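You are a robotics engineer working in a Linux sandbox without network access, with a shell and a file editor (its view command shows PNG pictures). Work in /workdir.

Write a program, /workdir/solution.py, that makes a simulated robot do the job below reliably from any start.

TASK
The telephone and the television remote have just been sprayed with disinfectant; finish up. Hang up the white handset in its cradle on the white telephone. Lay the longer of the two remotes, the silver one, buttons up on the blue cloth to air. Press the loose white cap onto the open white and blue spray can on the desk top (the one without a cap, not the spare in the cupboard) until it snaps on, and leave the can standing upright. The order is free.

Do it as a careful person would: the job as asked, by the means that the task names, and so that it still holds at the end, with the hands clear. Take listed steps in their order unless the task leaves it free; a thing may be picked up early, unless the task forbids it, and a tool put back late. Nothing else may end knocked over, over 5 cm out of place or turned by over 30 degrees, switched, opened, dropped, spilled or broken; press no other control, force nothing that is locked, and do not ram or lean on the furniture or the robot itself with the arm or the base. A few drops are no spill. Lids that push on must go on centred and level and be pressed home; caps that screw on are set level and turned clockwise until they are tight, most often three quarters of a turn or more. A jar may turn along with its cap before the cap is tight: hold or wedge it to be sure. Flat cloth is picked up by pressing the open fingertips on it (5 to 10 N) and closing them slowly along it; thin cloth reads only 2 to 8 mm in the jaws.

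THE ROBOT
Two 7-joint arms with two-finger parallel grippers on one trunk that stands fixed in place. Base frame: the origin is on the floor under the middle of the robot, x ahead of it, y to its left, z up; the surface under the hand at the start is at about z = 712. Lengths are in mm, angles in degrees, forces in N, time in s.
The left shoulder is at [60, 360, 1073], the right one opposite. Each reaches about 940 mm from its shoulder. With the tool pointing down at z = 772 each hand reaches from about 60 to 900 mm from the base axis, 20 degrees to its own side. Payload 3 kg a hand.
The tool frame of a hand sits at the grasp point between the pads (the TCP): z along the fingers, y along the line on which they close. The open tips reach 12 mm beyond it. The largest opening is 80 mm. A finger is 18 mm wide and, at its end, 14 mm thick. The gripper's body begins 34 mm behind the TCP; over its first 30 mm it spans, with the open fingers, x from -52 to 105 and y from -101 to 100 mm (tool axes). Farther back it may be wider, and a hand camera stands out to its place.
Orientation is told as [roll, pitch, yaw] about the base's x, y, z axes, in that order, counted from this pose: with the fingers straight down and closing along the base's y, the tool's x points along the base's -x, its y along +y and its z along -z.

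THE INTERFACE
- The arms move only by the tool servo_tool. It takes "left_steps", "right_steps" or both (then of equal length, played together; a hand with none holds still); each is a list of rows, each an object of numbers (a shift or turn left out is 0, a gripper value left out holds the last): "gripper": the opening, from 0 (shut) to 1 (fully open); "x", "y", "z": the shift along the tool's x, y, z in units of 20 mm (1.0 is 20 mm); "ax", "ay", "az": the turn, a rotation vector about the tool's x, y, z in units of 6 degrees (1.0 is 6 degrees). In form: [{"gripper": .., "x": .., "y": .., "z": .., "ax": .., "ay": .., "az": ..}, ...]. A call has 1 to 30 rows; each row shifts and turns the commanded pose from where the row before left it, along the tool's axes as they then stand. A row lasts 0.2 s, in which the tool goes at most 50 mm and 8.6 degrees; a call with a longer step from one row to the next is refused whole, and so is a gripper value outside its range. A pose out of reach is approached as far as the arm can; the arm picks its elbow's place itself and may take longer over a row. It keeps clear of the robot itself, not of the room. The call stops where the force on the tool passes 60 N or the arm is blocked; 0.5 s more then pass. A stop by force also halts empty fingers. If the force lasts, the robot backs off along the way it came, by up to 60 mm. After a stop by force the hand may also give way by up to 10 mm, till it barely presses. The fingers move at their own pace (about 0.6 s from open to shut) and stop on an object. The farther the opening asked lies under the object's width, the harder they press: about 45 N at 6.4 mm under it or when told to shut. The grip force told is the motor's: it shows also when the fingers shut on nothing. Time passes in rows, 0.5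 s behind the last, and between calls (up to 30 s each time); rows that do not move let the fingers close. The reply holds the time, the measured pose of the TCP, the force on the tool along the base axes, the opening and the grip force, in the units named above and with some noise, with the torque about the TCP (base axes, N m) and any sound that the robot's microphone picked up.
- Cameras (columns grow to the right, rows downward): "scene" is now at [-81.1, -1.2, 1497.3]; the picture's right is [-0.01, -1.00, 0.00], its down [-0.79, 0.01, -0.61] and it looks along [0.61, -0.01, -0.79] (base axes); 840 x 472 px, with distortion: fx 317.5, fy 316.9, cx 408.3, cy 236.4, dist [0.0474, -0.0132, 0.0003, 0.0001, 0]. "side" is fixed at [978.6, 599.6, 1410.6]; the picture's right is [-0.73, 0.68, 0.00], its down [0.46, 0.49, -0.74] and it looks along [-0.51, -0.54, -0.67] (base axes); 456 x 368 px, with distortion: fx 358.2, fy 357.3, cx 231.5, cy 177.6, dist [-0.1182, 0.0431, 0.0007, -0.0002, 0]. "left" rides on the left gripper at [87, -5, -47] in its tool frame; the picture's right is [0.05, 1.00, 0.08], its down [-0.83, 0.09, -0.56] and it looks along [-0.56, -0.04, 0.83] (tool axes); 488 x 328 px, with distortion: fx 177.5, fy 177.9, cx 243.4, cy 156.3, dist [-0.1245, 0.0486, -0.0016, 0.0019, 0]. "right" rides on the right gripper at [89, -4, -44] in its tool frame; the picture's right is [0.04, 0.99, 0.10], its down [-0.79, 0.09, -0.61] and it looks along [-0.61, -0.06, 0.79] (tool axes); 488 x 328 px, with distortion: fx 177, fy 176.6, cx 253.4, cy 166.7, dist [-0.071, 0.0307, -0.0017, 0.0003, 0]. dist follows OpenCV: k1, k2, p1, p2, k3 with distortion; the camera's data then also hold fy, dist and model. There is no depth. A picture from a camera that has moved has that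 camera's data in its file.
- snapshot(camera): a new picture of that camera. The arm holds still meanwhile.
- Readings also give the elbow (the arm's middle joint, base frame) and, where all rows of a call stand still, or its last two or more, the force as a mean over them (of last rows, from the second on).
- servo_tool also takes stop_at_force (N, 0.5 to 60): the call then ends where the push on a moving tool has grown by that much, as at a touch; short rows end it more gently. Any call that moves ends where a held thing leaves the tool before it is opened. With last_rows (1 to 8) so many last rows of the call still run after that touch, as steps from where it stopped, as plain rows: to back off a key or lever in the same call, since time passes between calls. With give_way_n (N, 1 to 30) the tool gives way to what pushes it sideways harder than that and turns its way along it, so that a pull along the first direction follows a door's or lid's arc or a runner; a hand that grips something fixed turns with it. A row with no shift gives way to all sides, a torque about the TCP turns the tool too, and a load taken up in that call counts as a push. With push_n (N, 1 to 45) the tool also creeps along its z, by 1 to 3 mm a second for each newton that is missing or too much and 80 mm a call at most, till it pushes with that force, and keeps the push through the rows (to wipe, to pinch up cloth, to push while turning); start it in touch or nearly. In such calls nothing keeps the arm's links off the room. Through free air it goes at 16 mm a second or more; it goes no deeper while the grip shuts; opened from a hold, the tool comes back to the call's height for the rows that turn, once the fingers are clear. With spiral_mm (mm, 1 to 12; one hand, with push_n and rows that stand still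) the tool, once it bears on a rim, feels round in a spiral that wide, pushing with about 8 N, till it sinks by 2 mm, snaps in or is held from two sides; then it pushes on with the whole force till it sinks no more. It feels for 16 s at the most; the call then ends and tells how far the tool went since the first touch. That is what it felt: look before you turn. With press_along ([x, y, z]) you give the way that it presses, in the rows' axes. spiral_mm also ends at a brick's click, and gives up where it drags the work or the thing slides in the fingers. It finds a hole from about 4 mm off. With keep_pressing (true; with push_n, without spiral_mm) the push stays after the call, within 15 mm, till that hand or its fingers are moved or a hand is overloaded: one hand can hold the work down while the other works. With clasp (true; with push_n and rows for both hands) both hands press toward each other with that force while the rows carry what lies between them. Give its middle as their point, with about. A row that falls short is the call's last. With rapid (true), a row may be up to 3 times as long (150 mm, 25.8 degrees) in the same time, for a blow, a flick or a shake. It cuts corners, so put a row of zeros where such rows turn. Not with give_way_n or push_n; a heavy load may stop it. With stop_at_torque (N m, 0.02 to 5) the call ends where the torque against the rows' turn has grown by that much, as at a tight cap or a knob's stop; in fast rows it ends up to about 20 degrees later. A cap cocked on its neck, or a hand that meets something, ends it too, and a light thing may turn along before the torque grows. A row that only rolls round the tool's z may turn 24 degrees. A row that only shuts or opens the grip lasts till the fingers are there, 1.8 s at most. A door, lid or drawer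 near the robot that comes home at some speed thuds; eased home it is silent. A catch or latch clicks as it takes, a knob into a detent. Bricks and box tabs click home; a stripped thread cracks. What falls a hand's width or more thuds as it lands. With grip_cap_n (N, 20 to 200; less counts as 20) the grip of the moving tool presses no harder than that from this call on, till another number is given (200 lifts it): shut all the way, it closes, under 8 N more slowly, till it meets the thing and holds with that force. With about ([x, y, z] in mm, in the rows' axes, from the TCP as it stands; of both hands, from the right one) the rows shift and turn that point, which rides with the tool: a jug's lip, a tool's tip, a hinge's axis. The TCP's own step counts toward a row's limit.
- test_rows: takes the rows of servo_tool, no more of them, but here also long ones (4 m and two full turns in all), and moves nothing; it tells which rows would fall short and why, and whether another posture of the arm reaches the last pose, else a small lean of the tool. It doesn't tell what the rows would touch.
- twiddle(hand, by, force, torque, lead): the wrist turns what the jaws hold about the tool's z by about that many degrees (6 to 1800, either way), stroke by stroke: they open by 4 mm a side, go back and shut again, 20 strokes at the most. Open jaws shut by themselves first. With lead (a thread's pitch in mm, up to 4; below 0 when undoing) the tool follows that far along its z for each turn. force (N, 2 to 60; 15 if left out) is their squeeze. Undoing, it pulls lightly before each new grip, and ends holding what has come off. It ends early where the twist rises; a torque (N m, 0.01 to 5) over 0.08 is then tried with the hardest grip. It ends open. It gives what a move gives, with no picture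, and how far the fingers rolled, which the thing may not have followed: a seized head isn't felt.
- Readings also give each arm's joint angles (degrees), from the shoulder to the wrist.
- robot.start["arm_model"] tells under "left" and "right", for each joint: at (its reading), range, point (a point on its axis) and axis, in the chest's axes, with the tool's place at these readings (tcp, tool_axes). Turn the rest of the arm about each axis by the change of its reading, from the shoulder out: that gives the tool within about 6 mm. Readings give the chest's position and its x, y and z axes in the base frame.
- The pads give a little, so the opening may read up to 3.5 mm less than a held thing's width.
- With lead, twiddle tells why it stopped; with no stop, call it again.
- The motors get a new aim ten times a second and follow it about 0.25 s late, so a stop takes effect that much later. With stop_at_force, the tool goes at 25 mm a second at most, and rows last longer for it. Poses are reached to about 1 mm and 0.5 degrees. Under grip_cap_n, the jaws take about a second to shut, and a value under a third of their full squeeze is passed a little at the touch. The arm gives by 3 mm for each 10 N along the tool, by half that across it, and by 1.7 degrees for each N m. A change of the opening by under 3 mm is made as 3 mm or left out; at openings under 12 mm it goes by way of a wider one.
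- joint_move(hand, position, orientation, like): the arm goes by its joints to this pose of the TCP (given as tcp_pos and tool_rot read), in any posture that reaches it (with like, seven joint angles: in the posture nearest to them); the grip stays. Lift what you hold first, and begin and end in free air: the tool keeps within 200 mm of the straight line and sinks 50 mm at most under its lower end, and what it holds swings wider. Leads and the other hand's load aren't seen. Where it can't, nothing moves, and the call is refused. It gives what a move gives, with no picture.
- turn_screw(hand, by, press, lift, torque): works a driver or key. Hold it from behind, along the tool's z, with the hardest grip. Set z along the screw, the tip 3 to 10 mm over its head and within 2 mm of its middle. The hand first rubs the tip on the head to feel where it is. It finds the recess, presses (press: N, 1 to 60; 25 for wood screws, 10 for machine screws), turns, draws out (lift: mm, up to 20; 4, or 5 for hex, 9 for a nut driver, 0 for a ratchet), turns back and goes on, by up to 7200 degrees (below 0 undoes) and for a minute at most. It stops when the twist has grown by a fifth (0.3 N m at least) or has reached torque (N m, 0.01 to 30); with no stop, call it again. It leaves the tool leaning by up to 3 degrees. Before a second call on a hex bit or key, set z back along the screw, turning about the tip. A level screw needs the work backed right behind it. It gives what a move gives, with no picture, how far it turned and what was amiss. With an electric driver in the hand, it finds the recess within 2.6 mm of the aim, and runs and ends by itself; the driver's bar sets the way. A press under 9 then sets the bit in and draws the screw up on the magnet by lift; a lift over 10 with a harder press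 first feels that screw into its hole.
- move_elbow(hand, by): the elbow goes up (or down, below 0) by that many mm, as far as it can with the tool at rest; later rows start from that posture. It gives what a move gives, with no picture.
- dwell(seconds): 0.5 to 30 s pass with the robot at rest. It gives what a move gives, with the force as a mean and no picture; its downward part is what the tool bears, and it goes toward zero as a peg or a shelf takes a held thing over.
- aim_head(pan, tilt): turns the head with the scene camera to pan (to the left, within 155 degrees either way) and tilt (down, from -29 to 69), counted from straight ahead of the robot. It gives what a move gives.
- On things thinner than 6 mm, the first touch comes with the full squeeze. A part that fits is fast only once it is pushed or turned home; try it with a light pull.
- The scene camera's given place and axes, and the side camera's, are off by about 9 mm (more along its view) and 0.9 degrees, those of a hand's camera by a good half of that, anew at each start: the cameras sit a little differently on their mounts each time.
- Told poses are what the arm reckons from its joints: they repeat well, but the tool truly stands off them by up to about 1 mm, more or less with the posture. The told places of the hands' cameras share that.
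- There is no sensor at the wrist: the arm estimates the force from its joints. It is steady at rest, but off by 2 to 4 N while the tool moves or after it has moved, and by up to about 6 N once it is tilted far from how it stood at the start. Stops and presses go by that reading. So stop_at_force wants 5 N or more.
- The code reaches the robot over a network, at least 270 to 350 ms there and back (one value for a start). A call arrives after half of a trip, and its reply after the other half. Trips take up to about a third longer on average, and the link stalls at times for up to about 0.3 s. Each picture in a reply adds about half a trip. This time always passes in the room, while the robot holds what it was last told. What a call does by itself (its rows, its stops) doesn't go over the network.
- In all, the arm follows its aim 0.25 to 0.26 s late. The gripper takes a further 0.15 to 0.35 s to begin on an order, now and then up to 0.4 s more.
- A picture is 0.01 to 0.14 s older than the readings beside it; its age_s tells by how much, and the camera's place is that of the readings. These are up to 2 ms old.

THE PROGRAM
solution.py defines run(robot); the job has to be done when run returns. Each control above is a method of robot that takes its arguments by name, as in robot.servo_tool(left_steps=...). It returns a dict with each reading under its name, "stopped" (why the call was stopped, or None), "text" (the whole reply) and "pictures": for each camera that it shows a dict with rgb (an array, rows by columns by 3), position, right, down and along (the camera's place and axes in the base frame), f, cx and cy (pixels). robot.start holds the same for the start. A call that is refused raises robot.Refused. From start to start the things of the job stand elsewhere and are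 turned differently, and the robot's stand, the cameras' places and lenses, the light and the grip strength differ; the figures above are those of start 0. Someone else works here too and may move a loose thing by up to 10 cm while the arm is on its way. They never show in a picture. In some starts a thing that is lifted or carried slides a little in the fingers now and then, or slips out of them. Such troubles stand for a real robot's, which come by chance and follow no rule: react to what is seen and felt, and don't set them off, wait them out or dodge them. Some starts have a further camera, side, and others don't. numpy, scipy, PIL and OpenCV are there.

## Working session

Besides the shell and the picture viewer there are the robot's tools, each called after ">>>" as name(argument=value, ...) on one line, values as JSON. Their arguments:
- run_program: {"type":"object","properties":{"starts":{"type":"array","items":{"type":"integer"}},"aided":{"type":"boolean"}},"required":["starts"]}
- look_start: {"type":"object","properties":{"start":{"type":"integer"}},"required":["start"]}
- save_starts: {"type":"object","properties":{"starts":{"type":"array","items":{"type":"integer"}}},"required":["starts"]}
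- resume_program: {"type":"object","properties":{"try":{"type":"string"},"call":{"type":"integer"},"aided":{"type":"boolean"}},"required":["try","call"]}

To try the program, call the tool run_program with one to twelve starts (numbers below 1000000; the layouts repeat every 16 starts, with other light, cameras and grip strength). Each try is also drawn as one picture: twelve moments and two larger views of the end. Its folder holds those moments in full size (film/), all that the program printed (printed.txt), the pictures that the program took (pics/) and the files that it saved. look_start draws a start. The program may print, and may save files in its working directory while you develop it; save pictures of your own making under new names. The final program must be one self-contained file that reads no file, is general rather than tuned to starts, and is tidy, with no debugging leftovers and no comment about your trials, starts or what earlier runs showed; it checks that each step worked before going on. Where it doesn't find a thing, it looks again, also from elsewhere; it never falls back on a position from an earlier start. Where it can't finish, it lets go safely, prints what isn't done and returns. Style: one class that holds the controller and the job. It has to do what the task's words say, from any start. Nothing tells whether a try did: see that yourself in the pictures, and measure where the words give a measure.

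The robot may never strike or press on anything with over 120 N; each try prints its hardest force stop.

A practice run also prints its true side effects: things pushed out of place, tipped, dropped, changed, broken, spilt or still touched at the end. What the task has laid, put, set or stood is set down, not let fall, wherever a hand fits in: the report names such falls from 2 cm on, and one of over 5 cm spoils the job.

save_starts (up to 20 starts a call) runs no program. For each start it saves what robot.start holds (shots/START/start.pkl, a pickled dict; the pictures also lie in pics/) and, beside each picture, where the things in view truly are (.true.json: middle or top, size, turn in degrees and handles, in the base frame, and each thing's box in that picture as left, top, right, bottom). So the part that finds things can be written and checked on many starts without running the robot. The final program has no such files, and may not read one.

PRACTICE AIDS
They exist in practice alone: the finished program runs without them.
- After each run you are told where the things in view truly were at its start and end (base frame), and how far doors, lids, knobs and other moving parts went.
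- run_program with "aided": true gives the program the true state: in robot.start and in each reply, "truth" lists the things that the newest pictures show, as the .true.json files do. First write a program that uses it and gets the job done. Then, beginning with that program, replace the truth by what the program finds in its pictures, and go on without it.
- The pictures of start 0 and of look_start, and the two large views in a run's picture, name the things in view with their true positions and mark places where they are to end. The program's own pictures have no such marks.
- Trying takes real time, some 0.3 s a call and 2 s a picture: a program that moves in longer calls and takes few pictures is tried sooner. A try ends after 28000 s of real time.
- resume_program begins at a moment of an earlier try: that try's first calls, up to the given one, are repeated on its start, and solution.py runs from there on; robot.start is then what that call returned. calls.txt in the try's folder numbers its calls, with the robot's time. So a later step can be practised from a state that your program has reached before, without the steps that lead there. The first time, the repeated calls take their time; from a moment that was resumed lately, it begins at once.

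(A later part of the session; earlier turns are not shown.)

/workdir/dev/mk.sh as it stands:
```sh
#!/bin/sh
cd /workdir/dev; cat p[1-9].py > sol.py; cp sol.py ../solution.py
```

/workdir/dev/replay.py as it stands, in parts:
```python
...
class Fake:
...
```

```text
truly, at the start (base frame, mm): telephone handset middle [572.0, 96.0, 733.0], turned -55.0 degrees; telephone cradle top [665.0, 323.0, 744.0], turned -91.0 degrees; television remote middle [349.0, -193.0, 723.0], turned 175.0 degrees; blue screen cloth middle [379.0, 176.0, 715.0], its own corners [[455.0, 250.0, 716.0], [309.0, 252.0, 715.0], [307.0, 107.0, 715.0], [451.0, 105.0, 715.0]], 100% lying open; disinfectant spray can middle [635.0, -61.0, 792.0], turned -64.0 degrees; disinfectant spray button middle [635.0, -61.0, 881.0], slid to -0.0 (shut 0.0, open 2.0); black cleaner cap middle [424.0, -404.0, 869.0], turned 174.0 degrees; telephone redial key middle [615.0, 261.0, 746.0], slid to -0.0 (shut 0.0, open 2.0); telephone flash key middle [615.0, 231.0, 746.0], slid to -0.0 (shut 0.0, open 2.0); telephone star key middle [642.0, 265.0, 746.0], slid to -0.0 (shut 0.0, open 2.0); telephone number zero key middle [641.0, 246.0, 746.0], slid to -0.0 (shut 0.0, open 2.0); telephone hash key middle [641.0, 226.0, 746.0], slid to -0.0 (shut 0.0, open 2.0); telephone number seven key middle [661.0, 265.0, 746.0], slid to -0.0 (shut 0.0, open 2.0); telephone number eight key middle [660.0, 245.0, 746.0], slid to -0.0 (shut 0.0, open 2.0); telephone number nine key middle [660.0, 226.0, 746.0], slid to -0.0 (shut 0.0, open 2.0); order sheet middle [575.0, -309.0, 712.0], its own corners [[675.0, -175.0, 712.0], [471.0, -179.0, 712.0], [475.0, -443.0, 712.0], [680.0, -439.0, 712.0]], 100% lying open
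truly, at the end (base frame, mm): telephone handset middle [664.0, 322.0, 765.0], turned -90.0 degrees; telephone cradle top [665.0, 323.0, 744.0], turned -91.0 degrees; television remote middle [379.0, 176.0, 728.0], turned 135.0 degrees; blue screen cloth middle [379.0, 177.0, 715.0], its own corners [[450.0, 255.0, 715.0], [308.0, 251.0, 714.0], [308.0, 107.0, 715.0], [454.0, 109.0, 714.0]], 100% lying open; disinfectant spray can middle [636.0, -61.0, 792.0], turned -64.0 degrees; black cleaner cap middle [424.0, -404.0, 869.0], turned 174.0 degrees; stereo power button middle [489.0, 694.0, 797.0], slid to -0.0 (shut 0.0, open 2.0); stereo source button middle [519.0, 694.0, 797.0], slid to -0.0 (shut 0.0, open 2.0); stereo tuning knob middle [505.0, 748.0, 807.0], turned to 0.0 degrees (shut 0.0, open 270.0); black screen cleaner can middle [424.0, -404.0, 785.0], turned 174.0 degrees; second binder clip lever middle [459.0, -614.0, 733.0], turned to -0.0 degrees (shut 0.0, open 38.0); black dish middle [478.0, -614.0, 733.0], turned 179.0 degrees; binder clip middle [458.0, -609.0, 725.0], turned 5.0 degrees; first binder clip lever middle [497.0, -614.0, 733.0], turned to -0.0 degrees (shut 0.0, open 38.0)
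truly, parts that move: disinfectant spray button slides from 0 (shut) to 2 (open) mm: -0 at the start, -0 to -0 on the way, -0 at the end; telephone redial key slides from 0 (shut) to 2 (open) mm: -0 at the start, -0 to -0 on the way, -0 at the end; telephone flash key slides from 0 (shut) to 2 (open) mm: -0 at the start, -0 to -0 on the way, -0 at the end; telephone star key slides from 0 (shut) to 2 (open) mm: -0 at the start, -0 to -0 on the way, -0 at the end; telephone number zero key slides from 0 (shut) to 2 (open) mm: -0 at the start, -0 to -0 on the way, -0 at the end; telephone hash key slides from 0 (shut) to 2 (open) mm: -0 at the start, -0 to -0 on the way, -0 at the end; telephone number seven key slides from 0 (shut) to 2 (open) mm: -0 at the start, -0 to -0 on the way, -0 at the end; telephone number eight key slides from 0 (shut) to 2 (open) mm: -0 at the start, -0 to -0 on the way, -0 at the end
All done.

start 241: the program ran to its end; ended at 475 s after 222 calls; force stops 0; side effects: none; picture: runs/040_start241/film.png
truly, at the start (base frame, mm): telephone handset middle [650.0, 115.0, 708.0], turned 118.0 degrees; telephone cradle top [647.0, 380.0, 719.0], turned -86.0 degrees; television remote middle [390.0, -123.0, 698.0], turned -11.0 degrees; blue screen cloth middle [380.0, 214.0, 691.0], its own corners [[448.0, 292.0, 691.0], [305.0, 282.0, 690.0], [316.0, 140.0, 690.0], [456.0, 151.0, 690.0]], 100% lying open; disinfectant spray can middle [586.0, -31.0, 766.0], turned -129.0 degrees; disinfectant spray button middle [586.0, -31.0, 853.0], slid to -0.0 (shut 0.0, open 2.0); green fogger cap middle [459.0, 85.0, 811.0], turned -142.0 degrees; black cleaner cap middle [471.0, -349.0, 841.0], turned 179.0 degrees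; telephone flash key middle [605.0, 286.0, 721.0], slid to -0.0 (shut 0.0, open 2.0); telephone redial key middle [603.0, 316.0, 721.0], slid to -0.0 (shut 0.0, open 2.0); green fogger can middle [459.0, 85.0, 748.0], turned -142.0 degrees; telephone number zero key middle [630.0, 303.0, 721.0], slid to -0.0 (shut 0.0, open 2.0); telephone star key middle [629.0, 322.0, 721.0], slid to -0.0 (shut 0.0, open 2.0); coiled handset cord middle [633.0, 264.0, 721.0]; telephone number eight key middle [649.0, 304.0, 721.0], slid to -0.0 (shut 0.0, open 2.0); telephone number nine key middle [650.0, 285.0, 721.0], slid to -0.0 (shut 0.0, open 2.0)
truly, at the end (base frame, mm): telephone handset middle [645.0, 380.0, 740.0], turned -86.0 degrees; telephone cradle top [647.0, 380.0, 719.0], turned -86.0 degrees; television remote middle [379.0, 214.0, 703.0], turned -45.0 degrees; blue screen cloth middle [380.0, 214.0, 690.0], its own corners [[448.0, 292.0, 691.0], [305.0, 281.0, 690.0], [316.0, 141.0, 690.0], [457.0, 151.0, 690.0]], 100% lying open; disinfectant spray can middle [587.0, -31.0, 766.0], turned -129.0 degrees; black cleaner cap middle [471.0, -349.0, 841.0], turned 179.0 degrees; stereo tuning knob middle [456.0, 782.0, 780.0], turned to 0.0 degrees (shut 0.0, open 270.0)
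truly, parts that move: disinfectant spray button slides from 0 (shut) to 2 (open) mm: -0 at the start, -0 to -0 on the way, -0 at the end; telephone flash key slides from 0 (shut) to 2 (open) mm: -0 at the start, -0 to -0 on the way, -0 at the end; telephone redial key slides from 0 (shut) to 2 (open) mm: -0 at the start, -0 to -0 on the way, -0 at the end; telephone number zero key slides from 0 (shut) to 2 (open) mm: -0 at the start, -0 to -0 on the way, -0 at the end; telephone star key slides from 0 (shut) to 2 (open) mm: -0 at the start, -0 to -0 on the way, -0 at the end; telephone number eight key slides from 0 (shut) to 2 (open) mm: -0 at the start, -0 to -0 on the way, -0 at the end; telephone number nine key slides from 0 (shut) to 2 (open) mm: -0 at the start, -0 to -0 on the way, -0 at the end; television remote power button slides from 0 (shut) to 1 (open) mm: -0 at the start, -0 to -0 on the way, -0 at the end
All done.

start 242: the program ran to its end; ended at 550 s after 258 calls; force stops 0; side effects: none; picture: runs/040_start242/film.png
truly, at the start (base frame, mm): telephone handset middle [932.0, 167.0, 801.0], turned -11.0 degrees; telephone cradle top [692.0, 112.0, 811.0], turned -89.0 degrees; television remote middle [369.0, -447.0, 788.0], turned -159.0 degrees; blue screen cloth middle [385.0, -58.0, 779.0], its own corners [[465.0, 26.0, 780.0], [306.0, 22.0, 779.0], [309.0, -136.0, 779.0], [467.0, -133.0, 779.0]], 100% lying open; disinfectant spray can middle [722.0, -347.0, 863.0], turned -108.0 degrees; green fogger cap middle [448.0, -231.0, 913.0], turned -139.0 degrees; stereo tuning knob middle [504.0, 572.0, 880.0], turned to 0.0 degrees (shut 0.0, open 270.0); stereo power button middle [488.0, 512.0, 869.0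], slid to -0.0 (shut 0.0, open 2.0); stereo source button middle [521.0, 513.0, 869.0], slid to -0.0 (shut 0.0, open 2.0); green fogger can middle [448.0, -231.0, 844.0], turned -139.0 degrees; stereo disc lid middle [625.0, 527.0, 870.0], turned to -0.0 degrees (shut 0.0, open 100.0); disinfectant spray button middle [722.0, -347.0, 960.0], slid to -0.0 (shut 0.0, open 3.0); music disc middle [624.0, 536.0, 860.0], turned -149.0 degrees; television remote last channel button middle [427.0, -425.0, 801.0], slid to -0.0 (shut 0.0, open 1.0); television remote number zero button middle [405.0, -433.0, 801.0], slid to -0.0 (shut 0.0, open 1.0); stereo remote back button middle [359.0, -324.0, 798.0], slid to -0.0 (shut 0.0, open 1.0)
truly, at the end (base frame, mm): telephone handset middle [691.0, 112.0, 834.0], turned -89.0 degrees; telephone cradle top [692.0, 112.0, 811.0], turned -89.0 degrees; television remote middle [380.0, -58.0, 793.0], turned 168.0 degrees; blue screen cloth middle [383.0, -57.0, 779.0], its own corners [[456.0, 30.0, 779.0], [304.0, 21.0, 779.0], [309.0, -135.0, 779.0], [467.0, -130.0, 779.0]], 99% lying open; disinfectant spray can middle [724.0, -346.0, 863.0], turned -108.0 degrees; black cleaner cap middle [453.0, -691.0, 948.0], turned 176.0 degrees; stereo tuning knob middle [504.0, 572.0, 880.0], turned to 0.0 degrees (shut 0.0, open 270.0); stereo power button middle [488.0, 512.0, 869.0], slid to -0.0 (shut 0.0, open 2.0); black screen cleaner can middle [453.0, -691.0, 855.0], turned 176.0 degrees; stereo source button middle [521.0, 513.0, 869.0], slid to -0.0 (shut 0.0, open 2.0); card case lid middle [455.0, -574.0, 787.0], turned to -0.0 degrees (shut 0.0, open 115.0); metal card case middle [456.0, -575.0, 781.0], turned -127.0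 degrees; black memory stick middle [494.0, -674.0, 781.0], turned -177.0 degrees; stereo disc lid middle [625.0, 527.0, 870.0], turned to -0.0 degrees (shut 0.0, open 100.0); music disc middle [624.0, 536.0, 860.0], turned -149.0 degrees; stereo middle [626.0, 543.0, 940.0], turned 1.0 degrees
truly, parts that move: stereo tuning knob turns from 0 (shut) to 270 (open) degrees: 0 at the start, 0 to 0 on the way, 0 at the end; stereo power button slides from 0 (shut) to 2 (open) mm: -0 at the start, -0 to -0 on the way, -0 at the end; stereo source button slides from 0 (shut) to 2 (open) mm: -0 at the start, -0 to -0 on the way, -0 at the end; stereo disc lid turns from 0 (shut) to 100 (open) degrees: -0 at the start, -0 to -0 on the way, -0 at the end; disinfectant spray button slides from 0 (shut) to 3 (open) mm: -0 at the start, -0 to -0 on the way, -0 at the end; television remote last channel button slides from 0 (shut) to 1 (open) mm: -0 at the start, -0 to -0 on the way, -0 at the end; television remote number zero button slides from 0 (shut) to 1 (open) mm: -0 at the start, -0 to -0 on the way, -0 at the end; stereo remote back button slides from 0 (shut) to 1 (open) mm: -0 at the start, -0 to -0 on the way, -0 at the end
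All done.
```

View /workdir/runs/040_start232/film.png

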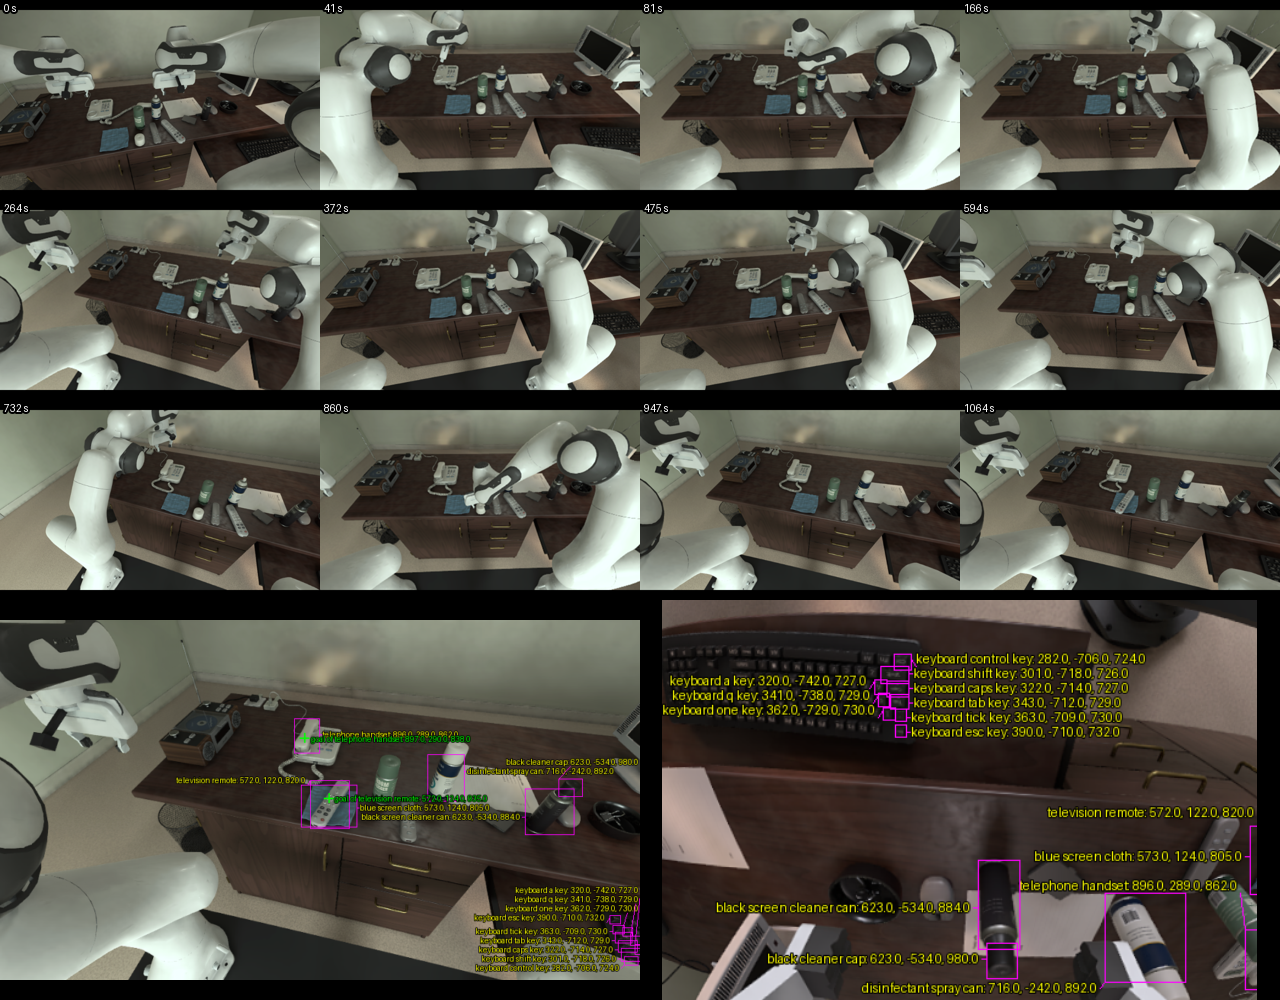

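```bash
cd /workdir/runs/040_start232 && ls; ls pics | wc -l; cut -c1-150 calls.txt | sed -n 40,260p | grep -v dwell | head -170
```

```text
calls.txt
film
film.png
pics
printed.txt
solution.py
210
40 82.6 s snapshot
41 88.5 s servo_tool
43 90.2 s snapshot
44 111.6 s servo_tool
46 122.7 s test_rows
47 128.0 s servo_tool
49 131.1 s servo_tool
50 131.5 s snapshot
51 136.6 s servo_tool
52 138.4 s servo_tool
54 145.0 s servo_tool
56 147.8 s servo_tool
57 153.8 s servo_tool
59 155.4 s snapshot
60 159.8 s servo_tool
62 161.4 s snapshot
63 166.0 s servo_tool
65 167.7 s snapshot
66 169.3 s aim_head
68 171.0 s snapshot
69 176.3 s servo_tool
71 179.4 s joint_move
72 185.2 s servo_tool
74 186.9 s snapshot
75 191.1 s servo_tool
77 192.8 s snapshot
78 197.6 s servo_tool
80 199.3 s snapshot
81 201.1 s aim_head
83 202.7 s snapshot
84 207.8 s servo_tool
86 210.8 s joint_move
87 219.8 s test_rows
88 225.1 s servo_tool
90 227.8 s servo_tool
91 228.2 s snapshot
92 232.5 s servo_tool
93 234.2 s servo_tool
95 240.7 s servo_tool
97 243.9 s servo_tool
98 250.0 s servo_tool
100 251.6 s snapshot
101 255.8 s servo_tool
103 257.6 s snapshot
104 262.4 s servo_tool
106 264.1 s snapshot
107 266.0 s aim_head
109 267.6 s snapshot
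110 273.0 s servo_tool
112 276.0 s joint_move
113 281.6 s servo_tool
115 283.3 s snapshot
116 287.7 s servo_tool
118 289.4 s snapshot
119 294.0 s servo_tool
121 295.6 s snapshot
122 297.4 s aim_head
124 299.1 s snapshot
125 304.1 s servo_tool
127 307.1 s joint_move
128 316.0 s test_rows
129 321.7 s servo_tool
131 324.4 s servo_tool
132 324.8 s snapshot
133 331.5 s servo_tool
135 333.2 s snapshot
136 335.7 s servo_tool
137 338.3 s servo_tool
139 345.3 s servo_tool
141 347.9 s servo_tool
142 354.0 s servo_tool
144 355.7 s snapshot
145 359.9 s servo_tool
147 361.6 s snapshot
148 366.4 s servo_tool
150 368.1 s snapshot
151 369.8 s aim_head
153 371.8 s snapshot
154 377.1 s servo_tool
156 380.1 s joint_move
157 385.8 s servo_tool
159 387.5 s snapshot
160 391.7 s servo_tool
162 393.4 s snapshot
163 398.2 s servo_tool
165 399.9 s snapshot
166 401.7 s aim_head
168 403.4 s snapshot
169 408.5 s servo_tool
171 418.8 s test_rows
172 424.3 s servo_tool
174 426.9 s servo_tool
175 427.2 s snapshot
176 434.0 s servo_tool
178 435.7 s snapshot
179 438.6 s servo_tool
180 441.2 s servo_tool
182 448.0 s servo_tool
184 451.2 s servo_tool
185 457.2 s servo_tool
187 458.9 s snapshot
188 463.4 s servo_tool
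190 465.0 s snapshot
191 469.6 s servo_tool
193 471.3 s snapshot
194 473.1 s aim_head
196 474.7 s snapshot
197 480.0 s servo_tool
199 483.0 s joint_move
200 488.7 s servo_tool
202 490.4 s snapshot
203 494.6 s servo_tool
205 496.2 s snapshot
206 501.1 s servo_tool
208 502.8 s snapshot
209 504.6 s aim_head
211 506.2 s snapshot
212 511.3 s servo_tool
214 514.9 s joint_move
215 523.9 s test_rows
216 530.8 s servo_tool
217 532.5 s servo_tool
219 535.5 s servo_tool
220 535.9 s snapshot
221 541.9 s servo_tool
223 543.6 s snapshot
224 546.8 s servo_tool
226 548.5 s snapshot
227 550.1 s servo_tool
229 554.2 s servo_tool
230 561.1 s servo_tool
231 563.3 s servo_tool
233 566.1 s servo_tool
235 570.0 s servo_tool
237 573.0 s servo_tool
238 576.6 s servo_tool
240 578.4 s snapshot
241 582.8 s servo_tool
243 584.4 s snapshot
244 589.3 s servo_tool
246 591.0 s snapshot
247 592.7 s aim_head
249 594.4 s snapshot
250 600.6 s servo_tool
252 603.8 s joint_move
253 614.4 s test_rows
254 619.9 s servo_tool
256 622.6 s servo_tool
257 622.9 s snapshot
258 630.0 s servo_tool
260 631.7 s snapshot
```

```bash
cd /workdir && sh dev/mk.sh && cat dev/rp.py dev/pt.py dev/mont.py | head -120
```

```text
# helpers: views of a recorded run, with mounts from a replay of its survey
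import sys,os,pickle; sys.path.insert(0,'/workdir/dev')
import sol, numpy as np, cv2
from replay import *; from mont import mont; from data import NAMES
np.set_printoptions(suppress=True,precision=1,linewidth=200)
sol.debug=lambda *a:None
class Run:
    def __init__(s,run):
        s.run=run; s.F=Fake(run); s.R=s.F.R; f=f'/workdir/runs/{run}/bear.pkl'
        if not os.path.exists(f):
            snaps=s.F.snaps; first=[n for n in snaps if s.R[n][1]['camera']=='scene']
            k=next(i for i in range(len(snaps)) if [s.R[n][1]['camera'] for n in snaps[i:i+9]]==['scene']+['left']*4+['right']*4)
            s.mounts={}; V=[s.view(n) for n in snaps[k:k+9]]
            T=s.truth(snaps[k+8]); c=np.array(T['blue screen cloth']['centre'],float)
            pairs=sol.match_patches(V,sol.grid(c+[200,-150,0],(400,640),1.5,c[2]+9)); m=sol.solve_mounts(V,pairs)
            pickle.dump((m,sol.lowest_level(V,pairs,c[2]),snaps[k:k+9]),open(f,'wb'))
        s.mounts,s.desk,s.survey=pickle.load(open(f,'rb'))
        s.scale=float([l for l in open(f'/workdir/runs/{run}/debug.txt') if l.startswith('bearings')][0].split()[2])
    def state(s,n):
        while 'left_tcp_pos' not in s.R[n][2] or s.R[n][0]=='snapshot': n-=1
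        return s.R[n][2]
    def job(s,n):
        j=sol.DeskJob(sol.Record(start=s.state(n),snapshot=lambda camera:s.F.reply(n))); j.mounts=s.mounts
        if s.mounts: j.desk,j.scale=s.desk,s.scale
        return j
    def cam(s,n): return s.R[n][1]['camera']
    def view(s,n,**k): return s.job(n).look(s.cam(n),**k)
    def at(s,t): return min(s.F.snaps,key=lambda n:abs(s.R[n][2]['t']-t))
    def truth(s,n):
        T={}
        for r in s.R[:n+1]:
            for t in r[2].get('truth') or []: T[t['name']]=t
        return T
    def true(s,n,kind):
        t=s.truth(n)[NAMES[kind]]; c=np.array(t.get('centre',t.get('top')),float)
        R=sol.turn([0,0,t.get('yaw',0)+(90 if kind in('handset','phone') else 0)]); c[2]=s.desk
        if kind=='phone': c-=R@[0.6*s.scale,44*s.scale,0]
        return sol.Record(kind=kind,pos=c,axes=R,scale=s.scale)
def draw(view,thing,zoom=4,size=300,search=3):
    e=sol.find_edges(view,thing,search); P=sol.outline(view,thing)[1]; P=P[P[:,0]>-50]; mid=(P.min(0)+P.max(0))/2 if len(P) else view.centre
    if zoom is None: zoom=size/(np.ptp(P,axis=0).max()+20)
    g=np.stack(np.meshgrid(*[(np.arange(size)-size/2)/zoom]*2),-1)+mid
    i=sol.read(view.rgb,g)[...,::-1]; i=i*230/np.percentile(i,99.5); i[...,0]+=60*(1-sol.read(view.clear,g)); i=np.clip(i,0,255).astype(np.uint8).copy()
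    if e:
        for p,w,gap,no in zip(e.pixels,e.weight,e.gap,e.noise): cv2.circle(i,tuple(((p-mid)*zoom+size/2).round().astype(int)),1,(0,255,0) if w>0.5 and abs(gap/no)<2 else (0,0,255),-1)
    return i
# pt.py run cols scale gain times... : snapshots nearest to these robot times
import sys; sys.path.insert(0,'/workdir/dev')
from replay import *; from mont import mont
F=Fake(sys.argv[1]); ims=[]
for t in sys.argv[5:]:
    n=min(F.snaps,key=lambda n:abs(F.R[n][2]['t']-float(t))); i=cv2.imread(F.reply(n)['file'])
    if i.shape[1]>600: i=i[90:418,176:664].copy()
    cv2.putText(i,f"{n} t{F.R[n][2]['t']:.0f}",(5,15),0,0.5,(0,255,255),1); ims.append(i)
mont(ims,'/workdir/dev/v.png',int(sys.argv[2]),float(sys.argv[3]),float(sys.argv[4]))
import cv2,sys,numpy as np
def mont(files,out,cols=3,sc=1.0,gain=1.0):
    ims=[cv2.imread(f) if isinstance(f,str) else f for f in files]
    ims=[cv2.resize(i,None,fx=sc,fy=sc,interpolation=cv2.INTER_CUBIC if sc>1 else cv2.INTER_AREA) for i in ims]
    h=max(i.shape[0] for i in ims);w=max(i.shape[1] for i in ims)
    rows=(len(ims)+cols-1)//cols
    M=np.zeros((rows*h,cols*w,3),np.uint8)
    for k,i in enumerate(ims):
        M[k//cols*h:k//cols*h+i.shape[0],k%cols*w:k%cols*w+i.shape[1]]=np.clip(i*float(gain),0,255)
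    cv2.imwrite(out,M)
if __name__=='__main__':
    mont(sys.argv[4:],'/workdir/dev/v.png',int(sys.argv[1]),float(sys.argv[2]),float(sys.argv[3]))
```

>>> run_program(starts=[232])

```text
start 232: the program ran to its end; ended at 1172 s after 532 calls; force stops 0; side effects: none; picture: runs/041_start232/film.png
truly, at the start (base frame, mm): telephone handset middle [840.0, -147.0, 826.0], turned 166.0 degrees; telephone cradle top [897.0, 290.0, 838.0], turned -91.0 degrees; television remote middle [548.0, -255.0, 814.0], turned -159.0 degrees; blue screen cloth middle [573.0, 124.0, 806.0], its own corners [[659.0, 208.0, 806.0], [494.0, 210.0, 805.0], [492.0, 46.0, 805.0], [655.0, 44.0, 805.0]], 100% lying open; disinfectant spray can middle [725.0, -180.0, 892.0], turned -172.0 degrees; disinfectant spray button middle [725.0, -180.0, 993.0], slid to -0.0 (shut 0.0, open 3.0); green fogger cap middle [651.0, -47.0, 944.0], turned -114.0 degrees; television remote channel down button middle [500.0, -260.0, 828.0], slid to -0.0 (shut 0.0, open 2.0); television remote number three button middle [523.0, -248.0, 828.0], slid to -0.0 (shut 0.0, open 2.0); television remote channel up button middle [481.0, -267.0, 828.0], slid to -0.0 (shut 0.0, open 2.0); television remote number six button middle [542.0, -241.0, 828.0], slid to -0.0 (shut 0.0, open 2.0); television remote mute button middle [456.0, -275.0, 828.0], slid to -0.0 (shut 0.0, open 2.0); television remote volume down button middle [508.0, -282.0, 828.0], slid to -0.0 (shut 0.0, open 2.0); television remote number five button middle [548.0, -255.0, 828.0], slid to -0.0 (shut 0.0, open 2.0); television remote volume up button middle [489.0, -289.0, 828.0], slid to -0.0 (shut 0.0, open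 2.0); television remote number nine button middle [562.0, -233.0, 828.0], slid to -0.0 (shut 0.0, open 2.0)
truly, at the end (base frame, mm): telephone handset middle [910.0, 221.0, 862.0], turned -89.0 degrees; telephone cradle top [911.0, 221.0, 838.0], turned -89.0 degrees; television remote middle [577.0, 122.0, 820.0], turned -105.0 degrees; blue screen cloth middle [573.0, 124.0, 805.0], its own corners [[657.0, 205.0, 806.0], [494.0, 209.0, 805.0], [492.0, 46.0, 805.0], [655.0, 44.0, 805.0]], 99% lying open; disinfectant spray can middle [715.0, -197.0, 892.0], turned -173.0 degrees; black cleaner cap middle [623.0, -534.0, 980.0], turned 174.0 degrees; black screen cleaner can middle [623.0, -534.0, 884.0], turned 174.0 degrees; keyboard tick key middle [363.0, -709.0, 730.0], slid to -0.0 (shut 0.0, open 4.0); keyboard tab key middle [343.0, -712.0, 729.0], slid to -0.0 (shut 0.0, open 4.0); keyboard esc key middle [390.0, -710.0, 732.0], slid to -0.0 (shut 0.0, open 4.0); keyboard caps key middle [322.0, -714.0, 727.0], slid to -0.0 (shut 0.0, open 4.0); keyboard one key middle [362.0, -729.0, 730.0], slid to -0.0 (shut 0.0, open 4.0); keyboard shift key middle [301.0, -718.0, 726.0], slid to -0.0 (shut 0.0, open 4.0); keyboard control key middle [282.0, -706.0, 724.0], slid to -0.0 (shut 0.0, open 4.0); keyboard q key middle [341.0, -738.0, 729.0], slid to -0.0 (shut 0.0, open 4.0); keyboard a key middle [320.0, -742.0, 727.0], slid to -0.0 (shut 0.0, open 4.0)
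truly, parts that move: disinfectant spray button slides from 0 (shut) to 3 (open) mm: -0 at the start, -0 to -0 on the way, -0 at the end; television remote channel down button slides from 0 (shut) to 2 (open) mm: -0 at the start, -0 to -0 on the way, -0 at the end; television remote number three button slides from 0 (shut) to 2 (open) mm: -0 at the start, -0 to -0 on the way, -0 at the end; television remote channel up button slides from 0 (shut) to 2 (open) mm: -0 at the start, -0 to -0 on the way, -0 at the end; television remote number six button slides from 0 (shut) to 2 (open) mm: -0 at the start, -0 to -0 on the way, -0 at the end; television remote mute button slides from 0 (shut) to 2 (open) mm: -0 at the start, -0 to -0 on the way, -0 at the end; television remote volume down button slides from 0 (shut) to 2 (open) mm: -0 at the start, -0 to -0 on the way, -0 at the end; television remote number five button slides from 0 (shut) to 2 (open) mm: -0 at the start, -0 to -0 on the way, -0 at the end
Trouble: the right hand met something on its way
Trouble: the right hand met something on its way
Trouble: the right hand met something on its way
Trouble: the phone is no longer where it was
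Trouble while withdrawing: the handset does not come down on the desk
All done.
```

```bash
cd /workdir/runs/041_start232 && sed 's/  */ /g; s/\[ /[/g' debug.txt | cut -c1-230 | head -110
```

```text
find handset [([839.1, -150.5, 800.8], 0, 0.69, 0.65), ([989.8, 241.1, 800.3], 0, 0.29, 0.46), ([558.6, -250.3, 800.1], 0, 0.24, 0.56)]
find phone [([865.6, 259.6, 800.9], 0, 0.31, 0.59), ([934.1, 252.9, 801.4], 0, 0.28, 0.61), ([774.3, -477.7, 800.6], 0, 0.21, 0.61)]
find cap [([512.5, -30.5, 800.6], 0, 1.0, 0.64), ([820.8, -227.0, 800.6], 0, 0.23, 0.47), ([623.6, -227.2, 800.4], 0, 0.2, 0.54)]
find handset [([839.0, -150.4, 800.5], 1, 0.7, 0.7), ([839.2, -150.5, 800.6], 0, 0.69, 0.7), ([829.2, -146.9, 851.4], 154, 0.41, 0.7)]
find cap [([512.5, -30.5, 800.8], 0, 1.0, 0.81), ([512.4, -30.7, 800.8], 1, 0.99, 0.81), ([512.8, -53.7, 825.5], 94, 0.52, 0.81)]
find remote [([546.0, -255.9, 801.4], 0, 0.64, 0.59), ([545.2, -254.1, 802.1], 7, 0.7, 0.59), ([545.2, -254.1, 802.1], 7, 0.7, 0.59)]
find phone [([896.7, 239.8, 799.9], 0, 0.88, 0.84), ([782.0, -364.2, 800.1], 0, 0.21, 0.5), ([781.6, -461.7, 800.6], 0, 0.16, 0.64)]
find can [([744.3, -188.8, 800.7], 0, 0.12, 0.2), ([713.4, -176.7, 800.7], 0, 0.1, 0.18), ([889.4, -89.9, 800.6], 0, 0.01, 0.13)]
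bearings 800.6 1.133 {'green can': [646.0, -48.0, 801.0], 'black can 0': [630.0, -544.0, 801.0]}
plan handset - right slid cost 106 at [32. 0. 35.] 44 [-100. 25. 11.] [-60. 25. 11.] to [779. 30. 801.] -64 0 None 646 704
in place? 110.0 handset [-59.4 -440. -35.5] 0.0 set() None
follow 127.4 handset [839.4 -150.6 800.5] [0.4 -0.2 0. ] -104.4 lean 0.0 0.99 158
TROUBLE 132.9 the right hand met something on its way
follow 167.4 handset [839.2 -150.4 800.4] [-0.2 0.2 -0.1] -104.4 lean 0.2 0.91 477
follow 199.0 phone [896.3 239.7 800.9] [-0.5 -0.2 1.1] -1.2 lean 0.7 0.96 471
in place? 199.0 handset [-58.8 -439.9 -36.7] 0.0 set() None
plan handset - right slid cost 115 at [3. -1. 40.] 43 [-98. 31. 12.] [-58. 31. 12.] to [779. 30. 801.] -64 0 None 652 704
in place? 207.5 handset [-58.8 -439.9 -36.7] 0.0 set() None
follow 224.5 handset [839.3 -150.8 800.4] [0.1 -0.5 0. ] -104.3 lean 0.0 0.99 155
TROUBLE 230.8 the right hand met something on its way
follow 265.9 handset [839.2 -150.5 800.7] [-0. 0.4 0.3] -104.4 lean 0.2 0.92 479
follow 297.3 phone [896.2 239.5 801.1] [-0. -0.2 0.1] -1.3 lean 0.7 0.95 468
in place? 297.3 handset [-58.8 -439.8 -36.6] 0.0 set() None
plan handset - right slid cost 121 at [43. 0. 35.] 47 [-100. 25. 11.] [-60. 25. 11.] to [779. 30. 801.] -64 0 None 642 705
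in place? 305.7 handset [-58.8 -439.8 -36.6] 0.0 set() None
follow 322.2 handset [839.3 -150.7 800.7] [0.1 -0.3 0. ] -104.3 lean 0.0 0.98 159
TROUBLE 327.7 the right hand met something on its way
follow 361.9 handset [839. -150.4 800.9] [-0.3 0.3 0.2] -104.4 lean 0.3 0.92 474
follow 393.7 phone [896.3 239.6 800.9] [0. 0. -0.1] -1.2 lean 0.8 0.96 467
in place? 393.7 handset [-59. -439.8 -36.3] 0.0 set() None
plan handset - right slid cost 128 at [28. 20. 60.] None [166. 10. 0.] [206. 10. -0.] to [749. 30. 801.] -64 0 None 692 687
in place? 402.1 handset [-59. -439.8 -36.3] 0.0 set() None
follow 422.0 handset [838.9 -150.4 800.9] [-0.2 0.1 0. ] -104.4 lean 0.0 0.98 154
follow 429.9 handset [838.5 -150.9 800.9] [-0.3 -0.6 0. ] -104.4 lean 0.0 0.98 255
follow 434.9 handset [838.3 -150.3 800.9] [-0.2 0.7 0. ] -104.4 lean 0.0 0.98 301
pressed along [1.9 -0.9 11.9] [1.7, -3.0, 8.6]
missed right 451.6 [-2.9 -2. 6.9] [-0.7 -0.3 -0.1] [781. 12. 900.]
follow 481.1 handset [747.2 29.2 801. ] [-1.9 -0.4 0.4] -79.9 lean 0.2 0.91 478
in place? 481.1 handset [-150.8 -260.2 -36.2] 0.0 set() None
plan handset - left set cost 39 at [-43. 0. 35.] 47 [-80. 0. 0.] [-1. 0. 0.] to [898. 289. 837.] -1 0 phone 651 710
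in place? 490.6 handset [-150.8 -260.2 -36.2] 0.0 set() None
follow 507.9 handset [747.6 29.5 801. ] [0.4 0.4 0. ] -79.9 lean 0.0 0.99 144
follow 516.6 handset [747.9 29.6 801. ] [0.3 0.1 0. ] -79.9 lean 0.0 0.97 208
follow 521.6 handset [748.3 29.6 801. ] [0.3 0. 0. ] -79.9 lean 0.0 0.64 275
take handset 47.4 47.5 23.5 [-0. -0.4 0.2]
heard 541.0 click
missed left 542.4 [-0. -3.3 -6.7] [0.4 -0.2 0.9] [855. 290. 951.]
carry 544.8 150 [-8.1, -3.2, 9.2]
run-up (-150, 60, 0) 218 [0.1, 1.0, -0.8]
load 549.5 [21.2 0. 13.3] [0. 15.7 -0.4] 0.37 0.02
load 558.3 [21. 0.1 12.8] [0. 15.7 -0.3] 0.37 0.02
load 569.9 [0.5 -0. -0.7] [-0. 0.7 -0. ] 0.06 0.06
follow 569.9 phone [895.6 239.3 800.9] [-0.7 -0.3 0. ] -1.4 lean 0.8 0.01 193
load 575.0 [0.1 -0.2 -0.6] [0. 0.4 -0.2] 0.05 0.05
follow 575.0 phone [896.3 239.9 800.9] [0. 0.4 0. ] -1.3 lean 0.8 0.02 170
TROUBLE 579.6 the phone is no longer where it was
carry 591.0 161 [-0.2, 0.8, -1.3]
load 591.0 [-0.1 -0. 0.8] [-0. -0.7 -0. ] 0.03 0.03
load 599.2 [28.4 -0.2 15.3] [0.2 13.9 -1.3] 0.38 0.07
missed left 604.4 [-0.2 0.6 -5.2] [-0.6 0.1 0.4] [741. 72. 857.]
load 607.1 [23.1 -1.1 12.8] [0. 4. -0.6] 0.71 0.07
missed left 612.2 [1.6 -1. 7.9] [0.6 -0.1 -0.4] [745. 53. 868.]
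touch 617.0 handset True [0.3 -0.7 10.9] [0.3, -0.2, 1.2]
put 618.6 handset [0.6 -0.7 10.7] [0.4, -0.7, 6.1]
load 625.5 [2.6 -0.2 0.7] [0. 4.2 -0.2] 0.62 0.62
slip off -40 0 10.2
follow 670.0 handset [743. 52.9 801.3] [2.1 -16.8 -8.7] -90.4 lean 2.8 0.35 414
find handset [([744.2, 39.1, 800.8], 0, 0.86, 0.84), ([744.0, 39.1, 800.8], 0, 0.86, 0.84), ([732.4, 37.2, 865.7], 159, 0.51, 0.84)]
follow 696.6 phone [909.4 246.8 799. ] [13.1 7.2 -1.9] 0.3 lean 6.4 0.16 452
find phone [([911.9, 170.0, 800.7], 0, 0.87, 0.88), ([659.8, 58.5, 800.7], 0, 0.14, 0.23), ([806.0, 17.8, 800.3], 0, 0.13, 0.09)]
in place? 696.6 handset [-167.5 -180.8 -36.2] 0.0 set() None
plan handset - left set cost 52 at [-3. 0. 40.] 43 [89. 32. 0.] [-179. 32. 0.] to [912. 220. 837.] 1 0 phone 633 680
plan handset - left set cost 57 at [-17. 0. 35.] 43 [89. 25. 0.] [-179. 25. 0.] to [912. 220. 837.] 1 0 phone 634 682
plan handset - left set cost 57 at [0. 0. 35.] 43 [89. 25. 0.] [-179. 25. 0.] to [912. 220. 837.] 1 0 phone 639 699
plan handset - left set cost 58 at [-20. 0. 40.] 43 [89. 32. 0.] [-179. 32. 0.] to [912. 220. 837.] 1 0 phone 628 664
plan handset - left set cost 59 at [14. 0. 40.] 43 [89. 32. 0.] [-179. 32. 0.] to [912. 220. 837.] 1 0 phone 638 697
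plan handset - left set cost 59 at [-3. -1. 40.] 43 [83. 31. -12.] [-185. 31. -12.] to [912. 220. 837.] 1 0 phone 608 685
plan handset - left set cost 63 at [-17. 0. 35.] 43 [89. 18. -0.] [-179. 18. 0.] to [912. 220. 837.] 1 0 phone 640 700
in place? 703.5 handset [-167.5 -180.8 -36.2] 0.0 set() None
follow 727.7 handset [743.9 39.7 800.8] [-0.2 0.6 0. ] -90.5 lean 0.0 0.93 134
follow 736.5 handset [743.6 39.1 800.8] [-0.3 -0.6 0. ] -90.5 lean 0.0 0.89 264
follow 741.4 handset [743.6 38.4 800.8] [-0. -0.7 0. ] -90.5 lean 0.0 0.83 306
take handset 42.9 43.1 23.1 [0.1 -0.3 -0. ]
carry 771.6 225 [-0.4, -0.7, -0.4]
run-up (-150, 60, 0) 225 [0.7, 0.7, -0.1]
load 776.0 [-2.5 1. 0.5] [-0. -0.3 -0. ] 0.74 0.74
load 784.5 [-0.1 0. -0.1] [0. 0. 0.1] 0.79 0.79
load 795.8 [-0. -0.1 0.1] [-0. -0. 0.] 0.73 0.73
follow 795.8 phone [911.4 170.2 800.8] [-0.5 0.2 0. ] 1.1 lean 0.0 0.7 144
load 801.2 [-0.4 0.2 -0.2] [-0. 0.1 0.1] 0.63 0.63
heard 809.1 click
touch 809.1 handset True [-0. -0.1 -0.6] [0.2, 0.3, 0.1]
put 810.5 handset [0.5 -0. -0.7] [0.3, 0.0, 4.4]
eased [896.4 220.7 872.5] [0.4, 0.8, 2.2]
follow 843.3 handset [912.1 220. 837.4] [1.2 0.2 1. ] 1.1 lean 0.3 0.63 419
find handset [([911.9, 220.1, 837.6], 0, 0.64, 0.5), ([912.0, 220.1, 837.6], 0, 0.63, 0.4), ([909.4, 129.6, 820.0], 90, 0.47, 0.43)]
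follow 843.3 phone [912.1 170.1 800.9] [0.7 -0.2 0.2] 0.9 lean 0.5 0.94 374
in place? 843.3 handset [0.1 0.1 0.2] 0.0 {'handset'} None
follow 876.5 cap [512.5 -30.4 801.8] [-0. 0.1 1. ] -1.2 lean 0.0 1.0 154
find can [([714.1, -197.5, 801.8], 0, 0.63, 0.27), ([604.9, -131.5, 800.5], 0, 0.06, 0.09)]
in place? 945.7 cap [-201.5 167.1 -157.6] 0.0 {'handset'} None
plan cap - right set cost 11 at [0. 0. 29.] 61 [19. 0. 0.] [60. 0. 0.] to [714. -197. 959.] 40 0 can 473 599
in place? 954.3 cap [-201.5 167.1 -157.6] 0.0 {'handset'} None
follow 963.5 cap [512.3 -30.7 801.8] [-0.2 -0.3 0. ] -1.1 lean 0.0 1.0 59
follow 972.2 cap [512.7 -29.9 801.8] [0.4 0.9 0. ] -1.2 lean 0.0 1.0 110
follow 977.1 cap [512.8 -29.8 801.8] [0.1 0.1 0. ] -1.2 lean 0.0 1.0 163
take cap 61.5 60.6 23.6 [0.2 -0.6 0.4]
carry 999.6 265 [-0.3, -0.4, 0.1]
load 999.6 [-1.4 0.8 -0.5] [0. -0.1 0. ] 1.0 1.0
load 1002.7 [0. 0.2 -0.1] [0. -0. 0.] 0.99 0.99
```

```bash
cd /workdir/dev && python pt.py 041_start232 3 0.85 1.3 481 507.9 521.6 549.5 558.3 569.9 575 591 607 && python - <<'EOF'
from replay import *
F=Fake('041_start232')
for n,(name,a,r) in enumerate(F.R):
    if 520<r.get('t',0)<580 and 'left_tcp_pos' in r: print(n,name,r['t'],r['left_tcp_pos'],r['left_tool_rot'],r['left_force'],r['left_gripper_width'],r.get('heard'),r.get('stopped'))
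EOF
```

```text
215 servo_tool 520.2 [739.7, 72.1, 871.1] [0.0, 0.0, -79.7] [-0.6, 0.2, 1.7] 62.1 None None
216 dwell 521.6 [739.7, 72.1, 871.2] [0.0, 0.0, -79.7] [-0.6, 0.2, 1.8] 62.1 None None
218 servo_tool 523.5 [741.4, 72.4, 858.3] [0.0, 0.0, -80.2] [-0.7, 0.8, 1.8] 62.1 None None
219 dwell 524.8 [741.4, 72.4, 858.4] [0.0, 0.0, -80.2] [-0.6, 0.8, 1.6] 62.1 None None
220 servo_tool 526.6 [740.3, 71.9, 835.8] [0.0, 0.0, -79.7] [-1.0, 0.1, 1.1] 62.1 None None
221 dwell 527.9 [740.3, 72.0, 836.0] [0.0, 0.0, -79.7] [-1.0, 0.1, 1.1] 62.1 None None
222 servo_tool 530.0 [740.3, 71.9, 835.9] [0.0, 0.0, -79.7] [-1.1, 0.0, 1.4] 47.4 None None
223 servo_tool 532.1 [740.9, 71.9, 865.9] [0.0, -0.1, -79.7] [-0.7, 0.3, -1.3] 47.1 None None
224 dwell 533.4 [740.7, 71.9, 865.6] [0.0, -0.1, -79.6] [-0.9, 0.3, -1.3] 47.1 None None
225 servo_tool 535.7 [740.0, 71.7, 950.5] [0.0, 0.0, -79.7] [-0.2, 1.0, -1.3] 47.1 None None
226 dwell 537.0 [740.1, 71.7, 950.3] [0.0, 0.0, -79.7] [-0.2, 1.0, -1.2] 47.1 None None
227 servo_tool 541.0 [854.9, 286.9, 957.3] [-0.5, -0.2, -2.1] [-7.2, -3.5, 7.4] 45.6 click None
228 dwell 542.4 [854.9, 287.0, 957.3] [-0.4, -0.2, -2.1] [-7.1, -3.5, 7.3] 45.3 None None
229 servo_tool 543.5 [854.5, 290.8, 951.0] [-0.4, -0.3, -1.2] [-8.2, -3.3, 9.2] 45.6 None None
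230 dwell 544.8 [854.5, 290.9, 950.9] [-0.4, -0.3, -1.2] [-8.1, -3.2, 9.2] 45.6 None None
231 servo_tool 548.1 [687.6, 360.6, 1015.1] [1.2, 0.5, -0.5] [0.4, 0.3, -0.5] 43.2 None None
232 dwell 549.5 [687.4, 360.5, 1015.4] [1.2, 0.5, -0.5] [0.1, 1.0, -0.8] 43.2 None None
234 servo_tool 553.5 [686.6, 361.0, 946.5] [-0.3, 0.1, -1.0] [-0.2, 1.5, 0.7] 43.2 None None
235 dwell 554.9 [686.5, 361.2, 946.7] [-0.3, 0.1, -1.0] [-0.2, 1.7, 0.6] 43.2 None None
236 servo_tool 557.0 [686.6, 362.4, 916.3] [0.2, 0.1, -1.5] [-0.8, 0.3, -0.5] 43.2 None None
237 dwell 558.3 [686.7, 362.5, 915.8] [0.2, 0.1, -1.5] [-0.3, 0.2, -0.3] 43.2 None None
239 servo_tool 568.5 [854.1, 290.8, 916.3] [0.2, -0.1, -1.2] [-1.0, 1.9, -0.4] 43.2 None None
240 dwell 569.9 [854.0, 290.8, 916.6] [0.2, -0.1, -1.2] [-0.8, 2.0, -0.8] 43.2 None None
242 servo_tool 573.7 [857.3, 293.5, 937.0] [0.0, -0.2, -1.4] [-0.2, 0.7, -1.7] 43.2 None None
243 dwell 575.0 [857.3, 293.4, 936.8] [0.0, -0.2, -1.4] [-0.2, 0.7, -1.8] 43.2 None None
245 servo_tool 578.3 [854.1, 291.2, 916.5] [0.0, -0.2, -1.4] [0.5, 0.9, -0.2] 43.2 None None
246 dwell 579.6 [854.0, 291.6, 916.6] [0.0, -0.2, -1.4] [0.4, 0.9, -0.2] 43.2 None None
```

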